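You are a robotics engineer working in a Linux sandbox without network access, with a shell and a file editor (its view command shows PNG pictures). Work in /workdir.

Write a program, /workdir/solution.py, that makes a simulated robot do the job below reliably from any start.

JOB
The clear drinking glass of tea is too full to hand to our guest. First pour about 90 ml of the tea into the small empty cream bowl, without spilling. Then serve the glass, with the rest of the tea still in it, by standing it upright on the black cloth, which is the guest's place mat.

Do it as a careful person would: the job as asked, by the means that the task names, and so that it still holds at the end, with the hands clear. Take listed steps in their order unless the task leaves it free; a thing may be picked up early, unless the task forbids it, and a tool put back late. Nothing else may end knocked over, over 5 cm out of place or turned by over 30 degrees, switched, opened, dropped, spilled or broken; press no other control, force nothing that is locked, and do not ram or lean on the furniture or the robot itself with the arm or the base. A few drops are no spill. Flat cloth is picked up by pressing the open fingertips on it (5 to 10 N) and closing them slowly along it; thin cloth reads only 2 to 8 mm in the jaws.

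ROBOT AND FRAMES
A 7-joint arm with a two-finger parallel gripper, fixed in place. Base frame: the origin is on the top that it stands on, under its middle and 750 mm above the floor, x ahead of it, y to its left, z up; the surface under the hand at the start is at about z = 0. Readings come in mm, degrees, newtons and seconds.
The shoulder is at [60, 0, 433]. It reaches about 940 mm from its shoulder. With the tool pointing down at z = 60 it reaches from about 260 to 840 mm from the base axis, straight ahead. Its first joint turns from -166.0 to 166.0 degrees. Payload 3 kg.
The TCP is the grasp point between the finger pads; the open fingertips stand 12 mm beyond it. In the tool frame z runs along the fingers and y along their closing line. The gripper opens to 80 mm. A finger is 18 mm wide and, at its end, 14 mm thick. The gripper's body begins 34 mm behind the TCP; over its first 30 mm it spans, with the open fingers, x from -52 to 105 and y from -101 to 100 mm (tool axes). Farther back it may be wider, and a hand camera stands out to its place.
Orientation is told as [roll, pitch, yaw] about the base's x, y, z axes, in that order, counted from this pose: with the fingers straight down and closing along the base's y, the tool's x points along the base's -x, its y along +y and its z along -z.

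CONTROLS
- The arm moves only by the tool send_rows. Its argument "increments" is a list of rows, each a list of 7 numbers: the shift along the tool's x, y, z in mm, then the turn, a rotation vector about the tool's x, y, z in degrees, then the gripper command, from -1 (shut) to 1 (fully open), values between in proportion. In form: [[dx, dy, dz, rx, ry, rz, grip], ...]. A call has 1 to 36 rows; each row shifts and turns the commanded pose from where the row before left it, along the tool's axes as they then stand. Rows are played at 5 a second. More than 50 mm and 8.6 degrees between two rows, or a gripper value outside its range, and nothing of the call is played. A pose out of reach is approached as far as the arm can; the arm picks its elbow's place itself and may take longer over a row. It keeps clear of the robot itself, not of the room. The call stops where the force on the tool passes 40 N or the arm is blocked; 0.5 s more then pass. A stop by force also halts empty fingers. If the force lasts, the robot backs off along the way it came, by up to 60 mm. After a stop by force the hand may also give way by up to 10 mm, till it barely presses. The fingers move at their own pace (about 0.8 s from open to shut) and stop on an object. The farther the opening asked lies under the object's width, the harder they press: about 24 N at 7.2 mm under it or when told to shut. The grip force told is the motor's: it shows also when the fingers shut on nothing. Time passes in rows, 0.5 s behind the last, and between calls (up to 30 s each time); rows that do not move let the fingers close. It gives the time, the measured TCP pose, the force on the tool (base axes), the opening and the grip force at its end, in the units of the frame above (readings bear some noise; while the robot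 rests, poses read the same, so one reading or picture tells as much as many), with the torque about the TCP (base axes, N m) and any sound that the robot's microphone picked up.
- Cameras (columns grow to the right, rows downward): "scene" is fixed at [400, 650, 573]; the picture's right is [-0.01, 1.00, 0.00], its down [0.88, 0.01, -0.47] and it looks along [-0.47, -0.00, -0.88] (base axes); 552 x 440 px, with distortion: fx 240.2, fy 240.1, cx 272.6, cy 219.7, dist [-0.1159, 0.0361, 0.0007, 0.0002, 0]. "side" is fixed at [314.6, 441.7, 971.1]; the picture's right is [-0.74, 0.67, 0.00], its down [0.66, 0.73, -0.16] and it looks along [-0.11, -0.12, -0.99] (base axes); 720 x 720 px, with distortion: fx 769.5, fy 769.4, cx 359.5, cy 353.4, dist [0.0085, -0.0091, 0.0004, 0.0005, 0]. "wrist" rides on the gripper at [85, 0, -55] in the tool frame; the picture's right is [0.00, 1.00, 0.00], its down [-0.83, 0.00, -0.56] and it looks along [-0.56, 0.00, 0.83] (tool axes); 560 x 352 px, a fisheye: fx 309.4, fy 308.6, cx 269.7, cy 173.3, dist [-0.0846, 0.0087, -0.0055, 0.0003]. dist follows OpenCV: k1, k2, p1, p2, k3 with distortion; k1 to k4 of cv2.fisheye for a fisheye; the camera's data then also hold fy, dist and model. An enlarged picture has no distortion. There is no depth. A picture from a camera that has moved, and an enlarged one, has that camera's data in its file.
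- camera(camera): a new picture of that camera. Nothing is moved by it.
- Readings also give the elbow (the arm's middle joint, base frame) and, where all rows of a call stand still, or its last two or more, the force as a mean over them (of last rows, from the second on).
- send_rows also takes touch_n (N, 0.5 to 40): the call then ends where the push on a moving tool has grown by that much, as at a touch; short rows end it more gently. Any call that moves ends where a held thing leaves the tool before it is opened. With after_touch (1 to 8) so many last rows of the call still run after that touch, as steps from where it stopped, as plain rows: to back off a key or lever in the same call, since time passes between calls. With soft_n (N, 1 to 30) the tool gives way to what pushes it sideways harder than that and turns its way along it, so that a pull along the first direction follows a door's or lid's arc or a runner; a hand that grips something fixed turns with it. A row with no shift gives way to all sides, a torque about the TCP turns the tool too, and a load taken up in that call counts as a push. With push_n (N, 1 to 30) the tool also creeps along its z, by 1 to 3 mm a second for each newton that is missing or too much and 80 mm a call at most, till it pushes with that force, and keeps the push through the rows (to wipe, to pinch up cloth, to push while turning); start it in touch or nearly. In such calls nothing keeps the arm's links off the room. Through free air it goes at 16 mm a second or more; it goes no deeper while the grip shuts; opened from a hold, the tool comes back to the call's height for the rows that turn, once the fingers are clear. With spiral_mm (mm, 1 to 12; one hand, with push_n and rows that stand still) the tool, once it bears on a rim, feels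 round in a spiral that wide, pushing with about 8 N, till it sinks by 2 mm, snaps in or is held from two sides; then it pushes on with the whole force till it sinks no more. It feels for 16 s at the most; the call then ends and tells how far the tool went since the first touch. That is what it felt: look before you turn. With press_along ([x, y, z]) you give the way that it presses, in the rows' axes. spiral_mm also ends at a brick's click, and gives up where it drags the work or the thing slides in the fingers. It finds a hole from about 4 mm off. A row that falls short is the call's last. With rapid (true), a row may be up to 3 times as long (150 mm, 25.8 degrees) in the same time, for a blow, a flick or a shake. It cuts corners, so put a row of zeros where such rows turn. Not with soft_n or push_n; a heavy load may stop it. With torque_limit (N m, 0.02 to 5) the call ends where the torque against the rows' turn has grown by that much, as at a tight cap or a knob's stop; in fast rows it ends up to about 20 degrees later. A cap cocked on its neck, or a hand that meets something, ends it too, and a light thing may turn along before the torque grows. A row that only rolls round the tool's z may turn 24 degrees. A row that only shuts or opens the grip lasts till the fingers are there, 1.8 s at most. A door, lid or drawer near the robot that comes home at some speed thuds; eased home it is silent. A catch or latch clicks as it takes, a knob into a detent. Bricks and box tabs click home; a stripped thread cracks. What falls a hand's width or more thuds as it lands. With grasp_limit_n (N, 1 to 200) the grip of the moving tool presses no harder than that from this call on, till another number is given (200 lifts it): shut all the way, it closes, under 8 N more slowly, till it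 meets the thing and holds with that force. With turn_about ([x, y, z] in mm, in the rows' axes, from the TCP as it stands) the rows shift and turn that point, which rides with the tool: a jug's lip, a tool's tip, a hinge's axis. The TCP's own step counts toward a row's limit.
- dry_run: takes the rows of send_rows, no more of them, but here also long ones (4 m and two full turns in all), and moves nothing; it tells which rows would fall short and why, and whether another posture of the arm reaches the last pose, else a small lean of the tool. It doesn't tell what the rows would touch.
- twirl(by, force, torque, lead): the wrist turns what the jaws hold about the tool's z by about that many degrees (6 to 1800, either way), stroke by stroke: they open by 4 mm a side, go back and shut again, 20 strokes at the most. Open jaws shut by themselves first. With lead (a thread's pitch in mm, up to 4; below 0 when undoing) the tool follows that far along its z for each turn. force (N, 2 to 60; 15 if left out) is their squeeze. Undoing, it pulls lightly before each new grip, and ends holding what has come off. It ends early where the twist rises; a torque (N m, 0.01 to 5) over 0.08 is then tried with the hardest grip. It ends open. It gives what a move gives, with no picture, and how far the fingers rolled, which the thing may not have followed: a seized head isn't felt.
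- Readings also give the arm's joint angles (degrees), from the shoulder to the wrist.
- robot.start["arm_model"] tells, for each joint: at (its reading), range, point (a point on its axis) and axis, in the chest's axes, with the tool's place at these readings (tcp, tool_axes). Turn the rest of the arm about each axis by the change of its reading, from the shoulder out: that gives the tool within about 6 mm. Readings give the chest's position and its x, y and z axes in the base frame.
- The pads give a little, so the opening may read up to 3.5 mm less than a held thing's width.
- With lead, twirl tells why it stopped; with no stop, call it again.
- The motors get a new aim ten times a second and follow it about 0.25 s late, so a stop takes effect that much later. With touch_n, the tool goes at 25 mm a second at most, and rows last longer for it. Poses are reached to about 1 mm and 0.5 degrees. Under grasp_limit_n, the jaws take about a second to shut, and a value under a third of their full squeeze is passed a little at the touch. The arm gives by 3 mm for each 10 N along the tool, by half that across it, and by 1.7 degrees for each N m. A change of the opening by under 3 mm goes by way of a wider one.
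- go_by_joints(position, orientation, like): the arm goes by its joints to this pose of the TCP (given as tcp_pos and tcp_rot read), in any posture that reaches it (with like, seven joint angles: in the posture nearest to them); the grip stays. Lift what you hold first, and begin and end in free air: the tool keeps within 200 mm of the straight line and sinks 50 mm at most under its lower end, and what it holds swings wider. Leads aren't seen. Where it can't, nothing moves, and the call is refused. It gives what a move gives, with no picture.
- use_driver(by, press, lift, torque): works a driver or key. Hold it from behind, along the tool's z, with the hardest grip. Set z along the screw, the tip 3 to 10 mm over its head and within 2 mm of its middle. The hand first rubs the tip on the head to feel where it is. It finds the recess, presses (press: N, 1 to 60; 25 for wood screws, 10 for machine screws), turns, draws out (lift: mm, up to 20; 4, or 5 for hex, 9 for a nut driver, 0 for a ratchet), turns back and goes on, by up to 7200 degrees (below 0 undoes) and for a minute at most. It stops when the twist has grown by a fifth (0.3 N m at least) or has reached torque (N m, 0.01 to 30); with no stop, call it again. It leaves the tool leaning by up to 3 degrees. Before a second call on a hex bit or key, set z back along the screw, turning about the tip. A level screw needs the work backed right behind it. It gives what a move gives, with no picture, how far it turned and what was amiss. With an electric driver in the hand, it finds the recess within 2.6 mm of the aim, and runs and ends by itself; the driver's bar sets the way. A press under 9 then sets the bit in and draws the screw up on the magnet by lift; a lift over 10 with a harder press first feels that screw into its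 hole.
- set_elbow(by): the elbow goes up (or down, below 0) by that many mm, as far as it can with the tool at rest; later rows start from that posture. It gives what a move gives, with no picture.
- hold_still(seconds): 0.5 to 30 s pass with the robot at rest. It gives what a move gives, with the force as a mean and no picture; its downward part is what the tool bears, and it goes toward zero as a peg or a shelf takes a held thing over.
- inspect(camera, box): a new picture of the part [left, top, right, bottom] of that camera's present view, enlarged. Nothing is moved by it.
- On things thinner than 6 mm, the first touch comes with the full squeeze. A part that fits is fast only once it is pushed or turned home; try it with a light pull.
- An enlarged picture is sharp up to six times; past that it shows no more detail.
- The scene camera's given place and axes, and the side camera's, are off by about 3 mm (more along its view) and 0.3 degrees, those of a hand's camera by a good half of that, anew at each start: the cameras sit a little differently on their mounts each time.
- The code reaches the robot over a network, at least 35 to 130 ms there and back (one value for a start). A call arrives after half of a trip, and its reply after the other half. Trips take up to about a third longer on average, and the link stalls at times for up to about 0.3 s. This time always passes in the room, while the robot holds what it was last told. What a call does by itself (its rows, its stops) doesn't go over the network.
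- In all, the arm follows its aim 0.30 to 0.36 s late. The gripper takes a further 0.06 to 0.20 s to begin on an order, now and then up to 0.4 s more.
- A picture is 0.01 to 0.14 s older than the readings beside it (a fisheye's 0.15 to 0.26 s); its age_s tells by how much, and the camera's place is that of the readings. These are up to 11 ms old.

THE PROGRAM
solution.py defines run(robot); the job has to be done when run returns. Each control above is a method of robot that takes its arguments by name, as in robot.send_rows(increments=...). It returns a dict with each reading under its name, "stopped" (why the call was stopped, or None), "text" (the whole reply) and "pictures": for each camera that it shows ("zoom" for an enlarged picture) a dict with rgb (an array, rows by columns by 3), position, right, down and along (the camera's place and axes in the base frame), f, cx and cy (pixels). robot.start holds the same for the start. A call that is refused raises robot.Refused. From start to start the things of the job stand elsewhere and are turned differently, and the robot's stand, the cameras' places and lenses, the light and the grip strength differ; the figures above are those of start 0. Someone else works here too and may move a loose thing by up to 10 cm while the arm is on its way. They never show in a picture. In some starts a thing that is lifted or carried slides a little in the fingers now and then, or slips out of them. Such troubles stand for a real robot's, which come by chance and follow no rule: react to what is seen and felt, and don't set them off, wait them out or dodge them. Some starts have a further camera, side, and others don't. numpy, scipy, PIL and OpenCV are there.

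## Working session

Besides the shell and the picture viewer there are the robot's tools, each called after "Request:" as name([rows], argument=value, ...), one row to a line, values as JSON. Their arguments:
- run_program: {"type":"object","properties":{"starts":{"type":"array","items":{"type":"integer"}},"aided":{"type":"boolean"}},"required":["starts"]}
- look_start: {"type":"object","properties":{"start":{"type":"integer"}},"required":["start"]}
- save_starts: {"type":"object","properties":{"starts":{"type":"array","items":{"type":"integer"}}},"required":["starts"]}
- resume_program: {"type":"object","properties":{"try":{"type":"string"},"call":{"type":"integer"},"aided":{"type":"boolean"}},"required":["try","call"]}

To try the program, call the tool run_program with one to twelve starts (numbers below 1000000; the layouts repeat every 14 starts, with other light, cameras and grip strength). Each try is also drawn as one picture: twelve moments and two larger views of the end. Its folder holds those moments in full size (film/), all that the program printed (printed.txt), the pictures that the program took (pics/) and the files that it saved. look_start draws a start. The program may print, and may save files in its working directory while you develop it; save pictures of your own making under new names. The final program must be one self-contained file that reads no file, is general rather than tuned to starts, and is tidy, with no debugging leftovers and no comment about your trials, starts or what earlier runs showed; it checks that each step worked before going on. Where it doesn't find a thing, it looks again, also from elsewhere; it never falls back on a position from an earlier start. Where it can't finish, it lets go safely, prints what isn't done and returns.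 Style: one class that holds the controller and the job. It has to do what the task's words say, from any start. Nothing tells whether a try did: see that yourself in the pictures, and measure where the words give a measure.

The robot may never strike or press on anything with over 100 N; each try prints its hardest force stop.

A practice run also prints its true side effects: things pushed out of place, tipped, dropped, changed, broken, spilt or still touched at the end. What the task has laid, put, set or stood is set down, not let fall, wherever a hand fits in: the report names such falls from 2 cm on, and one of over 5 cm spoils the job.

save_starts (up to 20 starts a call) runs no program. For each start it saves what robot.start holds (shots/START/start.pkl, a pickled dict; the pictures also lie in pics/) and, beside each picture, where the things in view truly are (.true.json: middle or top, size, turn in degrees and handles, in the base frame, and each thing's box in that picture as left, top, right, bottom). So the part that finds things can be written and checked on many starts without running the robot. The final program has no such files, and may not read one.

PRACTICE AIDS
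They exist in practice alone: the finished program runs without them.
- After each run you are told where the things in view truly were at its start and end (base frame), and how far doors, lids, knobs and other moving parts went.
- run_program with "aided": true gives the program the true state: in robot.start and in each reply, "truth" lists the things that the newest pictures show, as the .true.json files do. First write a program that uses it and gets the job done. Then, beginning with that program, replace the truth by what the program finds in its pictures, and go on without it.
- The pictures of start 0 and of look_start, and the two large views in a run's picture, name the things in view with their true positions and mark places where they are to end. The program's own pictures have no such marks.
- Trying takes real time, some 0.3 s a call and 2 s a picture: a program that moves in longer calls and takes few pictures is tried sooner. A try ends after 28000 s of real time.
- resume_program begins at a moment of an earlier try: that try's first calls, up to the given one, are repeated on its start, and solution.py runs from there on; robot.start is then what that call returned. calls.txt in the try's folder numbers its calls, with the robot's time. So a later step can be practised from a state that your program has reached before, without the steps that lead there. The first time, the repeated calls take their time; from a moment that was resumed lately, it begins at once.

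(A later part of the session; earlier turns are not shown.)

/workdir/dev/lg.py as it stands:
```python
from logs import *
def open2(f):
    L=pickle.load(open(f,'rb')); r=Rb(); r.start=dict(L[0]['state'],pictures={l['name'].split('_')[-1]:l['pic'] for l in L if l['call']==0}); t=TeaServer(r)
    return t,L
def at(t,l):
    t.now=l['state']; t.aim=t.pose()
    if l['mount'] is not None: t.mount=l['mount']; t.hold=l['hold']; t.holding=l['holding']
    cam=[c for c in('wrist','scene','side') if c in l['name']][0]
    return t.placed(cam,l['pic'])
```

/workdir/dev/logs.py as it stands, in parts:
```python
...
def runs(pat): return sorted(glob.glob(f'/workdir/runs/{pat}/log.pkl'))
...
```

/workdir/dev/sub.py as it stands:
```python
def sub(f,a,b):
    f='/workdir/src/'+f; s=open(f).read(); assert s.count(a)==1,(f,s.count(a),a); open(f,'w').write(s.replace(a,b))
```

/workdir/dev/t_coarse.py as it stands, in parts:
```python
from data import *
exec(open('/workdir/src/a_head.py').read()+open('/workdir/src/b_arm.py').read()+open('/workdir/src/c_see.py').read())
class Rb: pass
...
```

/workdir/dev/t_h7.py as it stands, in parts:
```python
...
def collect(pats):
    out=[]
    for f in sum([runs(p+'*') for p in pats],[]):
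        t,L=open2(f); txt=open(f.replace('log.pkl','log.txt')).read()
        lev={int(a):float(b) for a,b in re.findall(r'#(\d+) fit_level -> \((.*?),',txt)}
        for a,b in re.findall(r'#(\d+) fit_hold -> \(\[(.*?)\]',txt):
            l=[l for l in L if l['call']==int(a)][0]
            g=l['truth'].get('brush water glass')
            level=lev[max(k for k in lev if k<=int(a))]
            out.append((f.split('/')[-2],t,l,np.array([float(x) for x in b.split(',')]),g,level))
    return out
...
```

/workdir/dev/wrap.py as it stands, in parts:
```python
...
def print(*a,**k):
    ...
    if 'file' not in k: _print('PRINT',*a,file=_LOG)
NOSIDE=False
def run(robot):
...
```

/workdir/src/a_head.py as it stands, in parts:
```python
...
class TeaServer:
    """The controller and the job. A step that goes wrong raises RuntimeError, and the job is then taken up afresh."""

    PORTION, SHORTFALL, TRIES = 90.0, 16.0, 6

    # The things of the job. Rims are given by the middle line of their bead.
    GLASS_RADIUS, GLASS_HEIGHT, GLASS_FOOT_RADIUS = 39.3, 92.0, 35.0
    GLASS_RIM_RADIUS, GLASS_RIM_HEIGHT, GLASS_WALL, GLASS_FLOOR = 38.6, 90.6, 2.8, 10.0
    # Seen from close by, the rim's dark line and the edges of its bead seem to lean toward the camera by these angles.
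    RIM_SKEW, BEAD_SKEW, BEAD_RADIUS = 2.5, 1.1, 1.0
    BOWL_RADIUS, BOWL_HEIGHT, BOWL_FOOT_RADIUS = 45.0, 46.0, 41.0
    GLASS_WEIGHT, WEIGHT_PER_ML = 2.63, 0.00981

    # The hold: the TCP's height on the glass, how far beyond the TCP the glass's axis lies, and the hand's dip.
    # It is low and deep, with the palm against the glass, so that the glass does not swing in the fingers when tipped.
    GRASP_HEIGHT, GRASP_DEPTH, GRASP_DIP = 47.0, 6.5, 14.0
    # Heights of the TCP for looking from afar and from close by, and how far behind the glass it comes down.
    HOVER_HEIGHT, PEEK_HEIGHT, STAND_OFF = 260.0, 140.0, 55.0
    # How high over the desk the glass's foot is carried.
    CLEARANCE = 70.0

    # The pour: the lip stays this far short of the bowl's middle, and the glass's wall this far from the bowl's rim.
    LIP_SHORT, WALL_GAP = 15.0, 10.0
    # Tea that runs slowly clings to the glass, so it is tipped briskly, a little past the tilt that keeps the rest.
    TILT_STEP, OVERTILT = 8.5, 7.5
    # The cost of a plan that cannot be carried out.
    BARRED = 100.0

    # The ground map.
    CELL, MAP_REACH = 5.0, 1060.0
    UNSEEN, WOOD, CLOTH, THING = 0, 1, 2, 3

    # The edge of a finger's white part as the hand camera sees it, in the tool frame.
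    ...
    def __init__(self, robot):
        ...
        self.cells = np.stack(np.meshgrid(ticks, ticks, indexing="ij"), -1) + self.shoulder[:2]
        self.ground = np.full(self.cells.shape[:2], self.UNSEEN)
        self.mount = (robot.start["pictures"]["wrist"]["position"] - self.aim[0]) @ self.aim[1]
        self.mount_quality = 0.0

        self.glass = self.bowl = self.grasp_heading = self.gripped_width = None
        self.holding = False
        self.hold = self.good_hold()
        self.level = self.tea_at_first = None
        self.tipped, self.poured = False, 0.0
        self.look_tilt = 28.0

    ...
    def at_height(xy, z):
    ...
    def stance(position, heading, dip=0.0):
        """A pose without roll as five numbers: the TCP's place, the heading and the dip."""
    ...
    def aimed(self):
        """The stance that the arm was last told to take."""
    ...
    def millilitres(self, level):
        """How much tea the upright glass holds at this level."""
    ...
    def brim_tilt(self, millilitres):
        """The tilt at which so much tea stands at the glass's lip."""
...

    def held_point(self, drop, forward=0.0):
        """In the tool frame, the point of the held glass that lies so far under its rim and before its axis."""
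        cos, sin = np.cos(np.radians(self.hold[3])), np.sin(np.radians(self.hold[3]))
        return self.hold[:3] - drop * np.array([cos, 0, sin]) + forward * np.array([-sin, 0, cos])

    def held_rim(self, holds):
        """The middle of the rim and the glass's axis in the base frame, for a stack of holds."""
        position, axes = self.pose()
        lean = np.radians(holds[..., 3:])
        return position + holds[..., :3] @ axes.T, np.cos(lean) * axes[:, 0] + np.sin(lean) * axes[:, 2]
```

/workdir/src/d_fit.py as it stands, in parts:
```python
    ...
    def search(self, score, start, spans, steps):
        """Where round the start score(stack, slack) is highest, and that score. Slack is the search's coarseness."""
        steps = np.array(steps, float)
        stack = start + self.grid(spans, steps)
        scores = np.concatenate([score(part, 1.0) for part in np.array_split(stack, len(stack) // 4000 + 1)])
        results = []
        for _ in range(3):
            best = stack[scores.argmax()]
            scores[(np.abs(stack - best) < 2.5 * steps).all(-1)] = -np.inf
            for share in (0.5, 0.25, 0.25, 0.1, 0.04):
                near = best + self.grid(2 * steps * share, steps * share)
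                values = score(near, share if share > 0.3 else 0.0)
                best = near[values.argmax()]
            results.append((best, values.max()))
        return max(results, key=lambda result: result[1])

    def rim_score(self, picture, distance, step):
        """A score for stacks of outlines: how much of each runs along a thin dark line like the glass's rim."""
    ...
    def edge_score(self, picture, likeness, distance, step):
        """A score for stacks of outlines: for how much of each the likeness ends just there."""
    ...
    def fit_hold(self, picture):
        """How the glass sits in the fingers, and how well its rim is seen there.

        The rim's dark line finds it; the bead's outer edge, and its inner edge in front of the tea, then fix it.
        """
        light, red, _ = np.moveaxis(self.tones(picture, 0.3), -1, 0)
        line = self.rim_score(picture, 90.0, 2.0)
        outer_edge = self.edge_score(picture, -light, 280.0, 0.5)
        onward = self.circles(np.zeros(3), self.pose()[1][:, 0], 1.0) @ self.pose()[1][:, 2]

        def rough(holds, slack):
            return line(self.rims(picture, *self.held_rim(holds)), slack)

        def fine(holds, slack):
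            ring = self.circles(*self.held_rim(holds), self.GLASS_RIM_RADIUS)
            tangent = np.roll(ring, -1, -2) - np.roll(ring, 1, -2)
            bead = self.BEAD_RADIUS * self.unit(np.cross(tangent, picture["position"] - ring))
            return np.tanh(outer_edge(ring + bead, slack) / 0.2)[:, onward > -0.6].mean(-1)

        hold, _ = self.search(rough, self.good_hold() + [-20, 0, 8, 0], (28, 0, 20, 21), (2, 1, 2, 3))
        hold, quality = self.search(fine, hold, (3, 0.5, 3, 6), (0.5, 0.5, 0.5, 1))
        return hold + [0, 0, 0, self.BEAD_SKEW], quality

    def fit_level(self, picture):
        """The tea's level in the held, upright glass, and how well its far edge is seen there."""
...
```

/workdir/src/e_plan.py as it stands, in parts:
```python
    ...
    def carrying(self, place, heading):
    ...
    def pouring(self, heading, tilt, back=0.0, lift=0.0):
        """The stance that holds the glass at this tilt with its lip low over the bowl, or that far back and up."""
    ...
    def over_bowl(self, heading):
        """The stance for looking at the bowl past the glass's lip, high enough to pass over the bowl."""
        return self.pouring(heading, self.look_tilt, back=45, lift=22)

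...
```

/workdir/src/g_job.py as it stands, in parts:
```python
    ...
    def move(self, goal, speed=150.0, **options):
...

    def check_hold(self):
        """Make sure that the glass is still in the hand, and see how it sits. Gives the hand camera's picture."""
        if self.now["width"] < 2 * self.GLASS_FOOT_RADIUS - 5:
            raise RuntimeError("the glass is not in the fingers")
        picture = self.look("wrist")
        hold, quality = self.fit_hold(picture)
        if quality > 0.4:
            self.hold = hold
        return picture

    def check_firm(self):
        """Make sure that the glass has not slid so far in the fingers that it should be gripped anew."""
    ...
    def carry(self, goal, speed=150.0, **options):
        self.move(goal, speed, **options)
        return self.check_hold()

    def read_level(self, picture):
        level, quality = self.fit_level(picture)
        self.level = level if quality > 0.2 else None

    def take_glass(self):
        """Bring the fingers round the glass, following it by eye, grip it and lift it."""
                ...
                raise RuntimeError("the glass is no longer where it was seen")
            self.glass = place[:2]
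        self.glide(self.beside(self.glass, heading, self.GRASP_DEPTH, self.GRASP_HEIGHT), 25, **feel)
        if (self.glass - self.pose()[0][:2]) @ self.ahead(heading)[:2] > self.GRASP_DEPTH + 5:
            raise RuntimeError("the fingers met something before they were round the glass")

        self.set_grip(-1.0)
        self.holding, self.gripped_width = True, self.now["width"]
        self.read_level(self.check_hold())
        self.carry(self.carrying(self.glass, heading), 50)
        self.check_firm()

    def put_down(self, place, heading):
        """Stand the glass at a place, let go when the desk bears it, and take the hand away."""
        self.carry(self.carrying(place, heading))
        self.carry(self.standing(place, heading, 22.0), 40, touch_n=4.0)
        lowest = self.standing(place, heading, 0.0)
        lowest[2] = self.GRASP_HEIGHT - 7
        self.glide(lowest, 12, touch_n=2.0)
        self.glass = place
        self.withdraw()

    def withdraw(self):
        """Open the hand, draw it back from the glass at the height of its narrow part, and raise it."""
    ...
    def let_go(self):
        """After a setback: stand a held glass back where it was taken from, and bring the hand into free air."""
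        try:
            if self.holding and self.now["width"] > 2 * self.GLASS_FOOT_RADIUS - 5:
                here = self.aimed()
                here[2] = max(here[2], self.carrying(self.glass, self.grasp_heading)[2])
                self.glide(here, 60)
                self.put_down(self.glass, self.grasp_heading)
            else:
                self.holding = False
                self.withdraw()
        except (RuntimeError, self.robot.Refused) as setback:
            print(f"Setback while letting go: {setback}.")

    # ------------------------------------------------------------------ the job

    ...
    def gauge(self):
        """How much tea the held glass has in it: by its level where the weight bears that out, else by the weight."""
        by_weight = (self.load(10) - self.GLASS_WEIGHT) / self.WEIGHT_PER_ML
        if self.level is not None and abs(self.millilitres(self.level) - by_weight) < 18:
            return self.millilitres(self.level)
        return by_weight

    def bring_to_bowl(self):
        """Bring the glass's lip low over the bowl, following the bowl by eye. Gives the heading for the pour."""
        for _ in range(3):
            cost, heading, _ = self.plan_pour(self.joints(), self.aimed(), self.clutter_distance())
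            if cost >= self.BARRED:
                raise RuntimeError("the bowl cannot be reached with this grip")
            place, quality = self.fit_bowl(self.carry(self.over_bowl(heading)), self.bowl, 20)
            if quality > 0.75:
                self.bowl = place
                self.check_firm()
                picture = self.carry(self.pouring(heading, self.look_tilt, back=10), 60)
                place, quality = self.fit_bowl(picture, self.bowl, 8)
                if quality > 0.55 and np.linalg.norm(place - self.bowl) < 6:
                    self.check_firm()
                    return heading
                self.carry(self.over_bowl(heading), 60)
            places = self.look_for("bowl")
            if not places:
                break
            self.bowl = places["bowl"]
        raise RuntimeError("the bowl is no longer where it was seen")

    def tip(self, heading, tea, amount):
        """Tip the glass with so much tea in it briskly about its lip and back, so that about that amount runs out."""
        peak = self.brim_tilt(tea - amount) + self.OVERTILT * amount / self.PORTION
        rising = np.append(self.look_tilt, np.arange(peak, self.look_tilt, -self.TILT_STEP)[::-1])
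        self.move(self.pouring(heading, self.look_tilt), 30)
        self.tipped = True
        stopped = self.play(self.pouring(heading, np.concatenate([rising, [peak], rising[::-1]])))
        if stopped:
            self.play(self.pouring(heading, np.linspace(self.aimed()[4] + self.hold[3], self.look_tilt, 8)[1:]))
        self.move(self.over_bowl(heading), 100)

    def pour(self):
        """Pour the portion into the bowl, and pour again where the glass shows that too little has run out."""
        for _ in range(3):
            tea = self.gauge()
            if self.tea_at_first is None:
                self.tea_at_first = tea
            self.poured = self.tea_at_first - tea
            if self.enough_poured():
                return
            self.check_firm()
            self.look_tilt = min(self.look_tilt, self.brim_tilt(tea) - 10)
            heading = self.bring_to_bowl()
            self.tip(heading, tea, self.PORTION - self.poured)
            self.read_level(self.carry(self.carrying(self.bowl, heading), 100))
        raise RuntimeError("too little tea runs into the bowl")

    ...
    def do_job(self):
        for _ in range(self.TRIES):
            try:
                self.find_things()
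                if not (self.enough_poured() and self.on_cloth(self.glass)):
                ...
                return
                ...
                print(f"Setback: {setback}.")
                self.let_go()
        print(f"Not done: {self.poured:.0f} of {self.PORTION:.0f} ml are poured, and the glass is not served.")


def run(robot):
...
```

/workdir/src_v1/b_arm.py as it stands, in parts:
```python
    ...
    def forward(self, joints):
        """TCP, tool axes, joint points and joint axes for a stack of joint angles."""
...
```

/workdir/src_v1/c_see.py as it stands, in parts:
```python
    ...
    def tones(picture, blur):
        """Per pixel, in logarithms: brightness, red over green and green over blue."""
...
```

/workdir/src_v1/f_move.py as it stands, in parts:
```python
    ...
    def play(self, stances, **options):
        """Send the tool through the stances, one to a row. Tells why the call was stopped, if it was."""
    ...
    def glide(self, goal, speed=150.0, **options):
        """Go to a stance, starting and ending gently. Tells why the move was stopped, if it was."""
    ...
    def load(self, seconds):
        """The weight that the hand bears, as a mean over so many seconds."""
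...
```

```bash
cd /workdir; cat > dev/e1.py <<'E'
import sys; sys.path.insert(0,'dev')
from sub import sub
sub('a_head.py','PORTION, SHORTFALL, TRIES = 90.0, 16.0, 6','PORTION, SHORTFALL, TRIES = 90.0, 10.0, 12')
sub('a_head.py','''    # Seen from close by, the rim's dark line and the edges of its bead seem to lean toward the camera by these angles.
    RIM_SKEW, BEAD_SKEW, BEAD_RADIUS = 2.5, 1.1, 1.0
''','''    # The rim's dark line seems to lean toward the camera by this angle; the rim's bead has this radius.
    RIM_SKEW, BEAD_RADIUS = 2.5, 1.0
''')
sub('d_fit.py',"the bead's outer edge, and its inner edge in front of the tea, then fix it.","the bead's outer edge, as far round as it is in view, then fixes it.")
sub('d_fit.py','''        light, red, _ = np.moveaxis(self.tones(picture, 0.3), -1, 0)
        line = self.rim_score(picture, 90.0, 2.0)
        outer_edge = self.edge_score(picture, -light, 280.0, 0.5)
''','''        line = self.rim_score(picture, 90.0, 2.0)
        outer_edge = self.edge_score(picture, -self.tones(picture, 0.3)[..., 0], 240.0, 0.5)
''')
sub('d_fit.py','/ 0.2)[:, onward > -0.6]','/ 0.3)[:, onward > -0.9]')
sub('d_fit.py','''        hold, quality = self.search(fine, hold, (3, 0.5, 3, 6), (0.5, 0.5, 0.5, 1))
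        return hold + [0, 0, 0, self.BEAD_SKEW], quality
''','''        return self.search(fine, hold, (3, 0.5, 3, 6), (0.5, 0.5, 0.5, 1))
''')
sub('g_job.py','if quality > 0.4:\n            self.hold','if quality > 0.35:\n            self.hold')
sub('g_job.py','''        """Stand the glass at a place, let go when the desk bears it, and take the hand away."""
        self.carry(self.carrying(place, heading))
''','''        """Stand the glass at a place, let go when the desk bears it, and take the hand away."""
        if np.linalg.norm(self.aimed()[:2] - place) > 30:
            over, here = self.carrying(place, heading), self.aimed()
            if here[2] < over[2] - 3:
                self.move(self.stance(self.at_height(here, over[2]), *here[3:]), 60)
            self.carry(over)
''')
sub('g_job.py','''        try:
            if self.holding and self.now["width"] > 2 * self.GLASS_FOOT_RADIUS - 5:
                here = self.aimed()
                here[2] = max(here[2], self.carrying(self.glass, self.grasp_heading)[2])
                self.glide(here, 60)
                self.put_down(self.glass, self.grasp_heading)
            else:
                self.holding = False
                self.withdraw()
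        except (RuntimeError, self.robot.Refused) as setback:
            print(f"Setback while letting go: {setback}.")
''','''        for _ in range(3):
            self.holding = self.holding and self.in_fingers()
            try:
                return self.put_down(self.glass, self.grasp_heading) if self.holding else self.withdraw()
            except (RuntimeError, self.robot.Refused) as setback:
                print(f"Setback while letting go: {setback}.")
''')
sub('g_job.py','''    def check_hold(self):
        """Make sure that the glass is still in the hand, and see how it sits. Gives the hand camera's picture."""
        if self.now["width"] < 2 * self.GLASS_FOOT_RADIUS - 5:
''','''    def in_fingers(self):
        return self.now["width"] > 2 * self.GLASS_FOOT_RADIUS - 5

    def check_hold(self):
        """Make sure that the glass is still in the hand, and see how it sits. Gives the hand camera's picture."""
        if not self.in_fingers():
''')
sub('g_job.py','''                if quality > 0.55 and np.linalg.norm(place - self.bowl) < 6:
                    self.check_firm()
                    return heading
''','''                if quality > 0.55 and np.linalg.norm(place - self.bowl) < 6:
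                    self.carry(self.pouring(heading, self.look_tilt), 30)
                    self.check_firm()
                    return heading
''')
sub('g_job.py','''        peak = self.brim_tilt(tea - amount) + self.OVERTILT * amount / self.PORTION
        rising = np.append(self.look_tilt, np.arange(peak, self.look_tilt, -self.TILT_STEP)[::-1])
        self.move(self.pouring(heading, self.look_tilt), 30)
        self.tipped = True
        stopped = self.play(self.pouring(heading, np.concatenate([rising, [peak], rising[::-1]])))
        if stopped:
            self.play(self.pouring(heading, np.linspace(self.aimed()[4] + self.hold[3], self.look_tilt, 8)[1:]))
''','''        start = self.tilt()
        peak = self.brim_tilt(tea - amount) + self.OVERTILT * np.cbrt(amount / self.PORTION)
        falling = np.arange(peak, start, -self.TILT_STEP)
        self.tipped = True
        if self.play(self.pouring(heading, np.concatenate([falling[::-1], [peak], falling, [start]]))):
            self.play(self.pouring(heading, np.linspace(self.tilt(), start, 8)[1:]))
''')
sub('a_head.py','''    def held_point(self''','''    def tilt(self):
        """How far the held glass is tipped forward."""
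        return self.aimed()[4] + self.hold[3]

    def held_point(self''')
sub('g_job.py','{self.poured:.0f} of {self.PORTION:.0f} ml are poured, and the glass is not served.','about {round(self.poured)} of {round(self.PORTION)} ml are poured, and the glass is not served.')
E
python dev/e1.py; sed -n '/def put_down/,/def enough/p' src/g_job.py
```

```text
    def put_down(self, place, heading):
        """Stand the glass at a place, let go when the desk bears it, and take the hand away."""
        if np.linalg.norm(self.aimed()[:2] - place) > 30:
            over, here = self.carrying(place, heading), self.aimed()
            if here[2] < over[2] - 3:
                self.move(self.stance(self.at_height(here, over[2]), *here[3:]), 60)
            self.carry(over)
        self.carry(self.standing(place, heading, 22.0), 40, touch_n=4.0)
        lowest = self.standing(place, heading, 0.0)
        lowest[2] = self.GRASP_HEIGHT - 7
        self.glide(lowest, 12, touch_n=2.0)
        self.glass = place
        self.withdraw()

    def withdraw(self):
        """Open the hand, draw it back from the glass at the height of its narrow part, and raise it."""
        if self.grip < 1:
            self.set_grip(1.0)
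        *position, heading, dip = self.aimed()
        height = position[2]
        if self.holding:
            height = min(height, max(self.held_rim(self.hold)[0][2] - 25, self.GRASP_HEIGHT))
        self.holding, self.hold = False, self.good_hold()
        if height < self.HOVER_HEIGHT - 20:
            self.glide(self.beside(position, heading, 6.0, height, dip), 40)
            self.glide(self.beside(position, heading, 50.0, height, dip), 40)
            self.glide(self.aloft(position, heading))

    def let_go(self):
        """After a setback: stand a held glass back where it was taken from, and bring the hand into free air."""
        for _ in range(3):
            self.holding = self.holding and self.in_fingers()
            try:
                return self.put_down(self.glass, self.grasp_heading) if self.holding else self.withdraw()
            except (RuntimeError, self.robot.Refused) as setback:
                print(f"Setback while letting go: {setback}.")

    # ------------------------------------------------------------------ the job

    def enough_poured(self):
```

```bash
cd /workdir; cat > dev/e2.py <<'E'
import sys; sys.path.insert(0,'dev')
from sub import sub
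sub('g_job.py','''            over, here = self.carrying(place, heading), self.aimed()
            if here[2] < over[2] - 3:
                self.move(self.stance(self.at_height(here, over[2]), *here[3:]), 60)
            self.carry(over)
''','''            rise = self.CLEARANCE - self.foot_height()
            if rise > 8:
                self.move(self.aimed() + [0, 0, rise, 0, 0], 60)
            self.carry(self.carrying(place, heading))
''')
sub('g_job.py','''        self.glide(lowest, 12, touch_n=2.0)
        self.glass = place
''','''        for _ in range(3):
            self.glide(lowest, 12, touch_n=2.0)
            if self.foot_height() < 6:
                break
        self.glass = place
''')
sub('a_head.py','''np.sin(lean) * axes[:, 2]
''','''np.sin(lean) * axes[:, 2]

    def foot_height(self):
        """How high over the desk the held glass's lowest point is."""
        rim, axis = self.held_rim(self.hold)
        return rim[2] - self.GLASS_RIM_HEIGHT * axis[2] - self.GLASS_FOOT_RADIUS * np.hypot(*axis[:2])
''')
sub('g_job.py','''                self.let_go()
        print''','''                self.let_go()
                if self.holding:
                    break
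        print''')
E
python dev/e2.py
cat > dev/t_lv.py <<'E'
import sys,os; sys.path.insert(0,'dev')
from lg import *
import re
for f in sum([runs(p+'*') for p in sys.argv[1:]],[]):
    t,L=open2(f); txt=open(f.replace('log.pkl','log.txt')).read(); out=[]
    for a,b in re.findall(r'#(\d+) fit_hold -> \(\[(.*?)\]',txt):
        l=[l for l in L if l['call']==int(a)][0]; p=at(t,l); t.holding=True
        if t.aimed()[4]>30: out.append('|'); continue
        t.hold,q=t.fit_hold(p); lv,ql=t.fit_level(p); out.append(f'{t.millilitres(lv):.0f}({ql:.1f},f{t.foot_height():.0f})')
    print(f.split('/')[-2][4:],*out,flush=True)
E
python dev/t_lv.py 015
```

```text
start104 184(0.6,f0) 189(0.6,f68) | | 91(0.8,f71) 91(0.7,f70) 91(0.8,f20)
start13 185(0.7,f1) 185(0.8,f70) 188(0.7,f0) 185(0.7,f70) | | 133(0.9,f65) 133(0.7,f63) 129(0.8,f23) 131(0.8,f1) 132(0.7,f34) 137(0.9,f70) 132(0.8,f20) 131(0.8,f1) 130(0.8,f1) 130(0.9,f73) | | 108(0.8,f68) 111(0.7,f68) 109(0.6,f23)
start140 189(0.4,f1) 189(0.5,f69) | | 96(0.7,f68) 103(0.5,f68) 96(0.5,f17)
start144 189(0.6,f1) 189(0.9,f39) 184(0.6,f1) 182(0.6,f70) | | 88(0.8,f71) 92(0.5,f71) 95(0.7,f23)
start146 185(0.6,f0) 189(0.6,f67) | | 90(0.7,f69) 93(0.6,f72) 91(0.7,f21)
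start149 188(0.6,f1) 189(0.8,f69) | | 100(0.8,f70) 101(0.5,f70) 103(0.6,f20)
```

```bash
cd /workdir; sed -i 's/^for f in sum/if os.environ.get("BR"): TeaServer.BEAD_RADIUS=float(os.environ["BR"])\nfor f in sum/' dev/t_lv.py; (BR=1.3 python dev/t_lv.py 015 > dev/p1.txt & BR=1.6 python dev/t_lv.py 015 > dev/p2.txt; wait); cat dev/p1.txt dev/p2.txt
```

```text
start104 185(0.6,f-0) 189(0.6,f68) | | 92(0.8,f70) 92(0.7,f69) 91(0.8,f19)
start13 186(0.7,f0) 187(0.7,f69) 189(0.7,f-0) 185(0.7,f69) | | 134(0.9,f65) 134(0.7,f63) 129(0.8,f22) 132(0.8,f1) 132(0.7,f34) 138(0.9,f70) 133(0.8,f19) 132(0.8,f0) 131(0.8,f1) 130(0.8,f73) | | 109(0.8,f68) 111(0.7,f68) 109(0.6,f22)
start140 190(0.4,f0) 190(0.5,f68) | | 96(0.7,f67) 104(0.5,f67) 95(0.5,f16)
start144 190(0.6,f0) 190(0.9,f39) 185(0.6,f0) 183(0.6,f70) | | 89(0.8,f71) 92(0.4,f70) 91(0.8,f20)
start146 186(0.6,f-0) 190(0.6,f67) | | 91(0.7,f68) 94(0.6,f72) 92(0.7,f21)
start149 189(0.5,f0) 190(0.8,f69) | | 101(0.8,f70) 102(0.5,f70) 104(0.6,f20)
start104 186(0.6,f-1) 190(0.6,f67) | | 92(0.8,f70) 93(0.7,f69) 92(0.8,f19)
start13 187(0.7,f-0) 187(0.7,f69) 190(0.7,f-1) 186(0.7,f69) | | 134(0.9,f64) 134(0.7,f62) 130(0.8,f22) 133(0.8,f-0) 134(0.7,f33) 138(0.9,f68) 134(0.8,f18) 133(0.8,f-0) 132(0.8,f0) 131(0.8,f72) | | 110(0.8,f67) 112(0.8,f67) 109(0.5,f22)
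start140 191(0.4,f-0) 191(0.5,f68) | | 97(0.7,f66) 105(0.5,f67) 97(0.5,f16)
start144 190(0.6,f-0) 191(0.9,f38) 185(0.6,f-0) 184(0.6,f69) | | 89(0.8,f70) 93(0.4,f70) 95(0.7,f21)
start146 187(0.6,f-1) 191(0.6,f66) | | 92(0.7,f68) 95(0.6,f71) 93(0.7,f21)
start149 190(0.5,f-0) 191(0.8,f68) | | 102(0.8,f69) 103(0.5,f69) 105(0.6,f19)
```

```bash
cd /workdir; cat > dev/e3.py <<'E'
import sys; sys.path.insert(0,'dev')
from sub import sub
sub('a_head.py','RIM_SKEW, BEAD_RADIUS = 2.5, 1.0','RIM_SKEW, BEAD_RADIUS = 2.5, 1.3')
sub('a_head.py','8.5, 7.5','8.5, 7.3')
sub('a_head.py','''        self.level = self.tea_at_first = None
        self.tipped, self.poured = False, 0.0
''','''        self.tea_at_first, self.tipped, self.poured = None, False, 0.0
''')
sub('g_job.py','''    def read_level(self, picture):
        level, quality = self.fit_level(picture)
        self.level = level if quality > 0.2 else None

''','')
sub('g_job.py','''        self.read_level(self.check_hold())
''','''        self.check_hold()
''')
sub('g_job.py','''        """How much tea the held glass has in it: by its level where the weight bears that out, else by the weight."""
        by_weight = (self.load(10) - self.GLASS_WEIGHT) / self.WEIGHT_PER_ML
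        if self.level is not None and abs(self.millilitres(self.level) - by_weight) < 18:
            return self.millilitres(self.level)
        return by_weight
''','''        """How much tea the held glass has in it: mostly by its level where the weight bears that out, else by weight."""
        by_weight = (self.load(10) - self.GLASS_WEIGHT) / self.WEIGHT_PER_ML
        level, quality = self.fit_level(self.check_hold())
        by_level = self.millilitres(level)
        if quality > 0.2 and abs(by_level - by_weight) < 18:
            return 0.8 * by_level + 0.2 * by_weight
        return (self.load(30) - self.GLASS_WEIGHT) / self.WEIGHT_PER_ML
''')
sub('g_job.py','''            self.read_level(self.carry(self.carrying(self.bowl, heading), 100))
''','''            self.carry(self.carrying(self.bowl, heading), 100)
''')
E
python dev/e3.py; sed -i 's/^NOSIDE=False/NOSIDE=True/' dev/wrap.py; dev/build.sh dev/wrap.py; sed -n '/def pour/,$p' src/g_job.py
```

```text
    def pour(self):
        """Pour the portion into the bowl, and pour again where the glass shows that too little has run out."""
        for _ in range(3):
            tea = self.gauge()
            if self.tea_at_first is None:
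                self.tea_at_first = tea
            self.poured = self.tea_at_first - tea
            if self.enough_poured():
                return
            self.check_firm()
            self.look_tilt = min(self.look_tilt, self.brim_tilt(tea) - 10)
            heading = self.bring_to_bowl()
            self.tip(heading, tea, self.PORTION - self.poured)
            self.carry(self.carrying(self.bowl, heading), 100)
        raise RuntimeError("too little tea runs into the bowl")

    def serve(self):
        """Stand the glass on a free part of the cloth, and see that it stands there."""
        self.look_for()
        cost, spot, heading = self.plan_serving(self.joints(), self.aimed(), self.clutter_distance())
        if cost >= self.BARRED:
            raise RuntimeError("the cloth cannot be reached with this grip")
        self.put_down(spot, heading)
        places = self.look_for("glass")
        if not (places and self.on_cloth(places["glass"])):
            raise RuntimeError("the glass is not seen standing on the cloth")

    def do_job(self):
        for _ in range(self.TRIES):
            try:
                self.find_things()
                if not (self.enough_poured() and self.on_cloth(self.glass)):
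                    self.take_glass()
                    self.pour()
                    self.serve()
                print(f"Done: about {self.poured:.0f} ml are in the bowl, and the glass stands on the cloth.")
                return
            except (RuntimeError, self.robot.Refused) as setback:
                print(f"Setback: {setback}.")
                self.let_go()
                if self.holding:
                    break
        print(f"Not done: about {round(self.poured)} of {round(self.PORTION)} ml are poured, and the glass is not served.")


def run(robot):
    TeaServer(robot).do_job()
```

```bash
cd /workdir; cat > dev/sl.py <<'E'
import sys,glob,re,numpy as np
for f in sorted(sum([glob.glob(f'/workdir/runs/{p}*/log.txt') for p in sys.argv[1:]],[])):
    last=None; out=[]; kind=''
    for l in open(f):
        if l.startswith('['):
            m=re.match(r'\[\d+ \d+s\] (\S+)',l); kind+=m[1].replace('send_','s').replace('hold_','H')+' '
            if re.search(r' w (79|80)\.\d 0\.\d',l): last=None
        m=re.search(r'fit_hold -> \(\[(.*?)\]',l)
        if m:
            h=np.array([float(x) for x in m[1].split(',')])
            if last is not None and (abs(h[3]-last[3])>3.5 or np.abs(h[:3]-last[:3]).max()>3.5): out.append(f'[{kind.strip()}]{np.round(h-last,0)[[0,2,3]].astype(int).tolist()}')
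            last=h; kind=''
    print(f.split('/')[-2],*out)
E
python dev/sl.py 013 014 015; cat dev/t_plan3.py
```

```text
013_start104 [s3 s13 s5 s9][-1, -3, -11] [H s10][-1, -3, -5] [s2 s13 s5 s9][-1, -4, -11] [H s14][1, 3, 4]
013_start111 [s3 s13 s5 s9][1, 7, -2] [s11][-37, -1, -2] [H s26][3, 0, -23] [s9][1, 1, 4]
013_start13 [s8][0, -3, -6] [s7][-1, -2, -6]
013_start2 [s3 s13 s5 s9][-2, -2, -11] [H s11][-1, 2, 4]
014_start140 [s2 s13 s4 s9][-2, -8, -18] [s7][-1, 0, -4] [s10][-4, 2, 3] [s11][-21, 1, 1]
014_start141
014_start142
014_start143 [s11][-33, 0, 0] [H s13][0, 0, -4]
014_start144 [s2 s13 s4 s9][0, 1, -4]
014_start145
014_start146
014_start147
014_start148 [H s23][0, 2, -4] [s2 s13 s4 s9][0, -2, -6]
014_start149 [s2 s13 s4 s9][-1, -4, -12]
015_start104 [s11][2, 2, 6]
015_start13 [s3 s13 s4 s9][-4, 0, -9] [H s2 s18][-1, 6, 9] [s11][-32, 6, 4] [H s24][-1, 5, 0]
015_start140 [s3 s13 s4 s9][-1, 4, 2]
015_start144 [s11][-29, 7, 1] [H s22][-9, 8, 6]
015_start146 [s11][1, 2, 5]
015_start149
from logs import *
import time
for s in map(int,sys.argv[1:]):
    d,th=load(s); r=Rb(); r.start=d; t=TeaServer(r)
    t.survey({k:t.placed(k,v) for k,v in d['pictures'].items()})
    # fill what the start pose hides from the truth
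    t.glass=np.array(th['brush water glass']['centre'][:2],float); t.bowl=np.array(th['brush bowl']['centre'][:2],float)
    t.ground[t.ground==t.UNSEEN]=t.WOOD
    t0=time.time(); h,q=t.plan_posture(); cl=t.clutter_distance(); dt=time.time()-t0
    c,h,a,l=t.plan_grasp(q[None],cl)[0]; c2,h2,p=t.plan_pour(l,t.carrying(t.glass,h),cl); c3,sp,h3=t.plan_serving(p,t.carrying(t.bowl,h2),cl)
    print(s,f'{dt:.0f}s grasp {c:.1f} {h-t.bearing(t.glass):.0f} pour {c2:.1f} {h2-t.bearing(t.bowl):.0f} serve {c3:.1f} {h3-t.bearing(sp):.0f} off {np.linalg.norm(sp-np.array(th["work cloth"]["centre"][:2])):.0f}',q.round(),flush=True)
print(t.good_hold(),t.slide())
```

```bash
cd /workdir; cat > dev/e4.py <<'E'
import sys; sys.path.insert(0,'dev')
from sub import sub
sub('a_head.py','self.look_tilt = 28.0','self.look_tilt = 25.0')
sub('e_plan.py','back=45, lift=22','back=55, lift=16')
sub('g_job.py','self.look_tilt, back=10)','self.look_tilt, back=22)')
sub('g_job.py','self.brim_tilt(tea) - 10','self.brim_tilt(tea) - 13')
E
python dev/e4.py; dev/build.sh dev/wrap.py; (python dev/t_plan3.py 0 1 2 3 4 5 6 > dev/p1.txt & python dev/t_plan3.py 7 8 9 10 11 12 13 > dev/p2.txt; wait); cat dev/p1.txt dev/p2.txt
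```

```text
0 18s grasp 0.3 60 pour 0.2 30 serve 0.2 40 off 9 [ 22.  31.  23. 116.  69.  59.  42.]
1 17s grasp 0.0 20 pour 0.5 70 serve 2.1 80 off 66 [ 67.  26.  -3. 119. 135.  36.  28.]
2 15s grasp 0.3 55 pour 0.4 65 serve 0.2 40 off 19 [ 53.  36. -14. 104.  88.  69.  45.]
3 18s grasp 0.0 -20 pour 0.4 -65 serve 1.1 80 off 61 [  93.   22.  -17.  125. -136.   34.  -19.]
4 13s grasp 0.1 30 pour 0.1 30 serve 1.7 50 off 79 [ 28.  28.  34. 121. 113.  33.  26.]
5 16s grasp 0.1 35 pour 0.3 55 serve 0.3 40 off 35 [ 79.  36. -26. 108. 114.  55.  46.]
6 17s grasp 0.0 15 pour 0.3 30 serve 0.4 50 off 41 [ 35.  35.  33. 109. 147.  21.   5.]
[ 43.9   0.   -4.2 -14. ] (np.float64(0.0), np.float64(-8.881784197001252e-16), np.float64(0.0))
7 15s grasp 0.2 45 pour 0.3 20 serve 0.5 40 off 44 [ 42.  27.   9. 119.  93.  53.  38.]
8 16s grasp 0.2 25 pour 0.2 50 serve 0.2 40 off 9 [ 84.  22. -24. 129. 129.  48.  33.]
9 15s grasp 0.1 25 pour 0.2 45 serve 0.3 50 off 22 [ 90.  28. -23. 120. 128.  46.  37.]
10 16s grasp 0.1 25 pour 0.2 45 serve 0.3 50 off 22 [ 92.  25. -24. 124. 128.  47.  36.]
11 16s grasp 0.1 35 pour 0.1 40 serve 0.2 50 off 23 [ 91.  40. -41. 111. 120.  63.  49.]
12 12s grasp 1.7 20 pour 0.3 55 serve 0.3 50 off 22 [ 85.  38. -21. 103. 132.  37.  43.]
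13 11s grasp 3.3 20 pour 0.1 35 serve 0.2 50 off 20 [-16.  38. -21. 103. 132.  37.  43.]
[ 43.9   0.   -4.2 -14. ] (np.float64(0.0), np.float64(-8.881784197001252e-16), np.float64(0.0))
```

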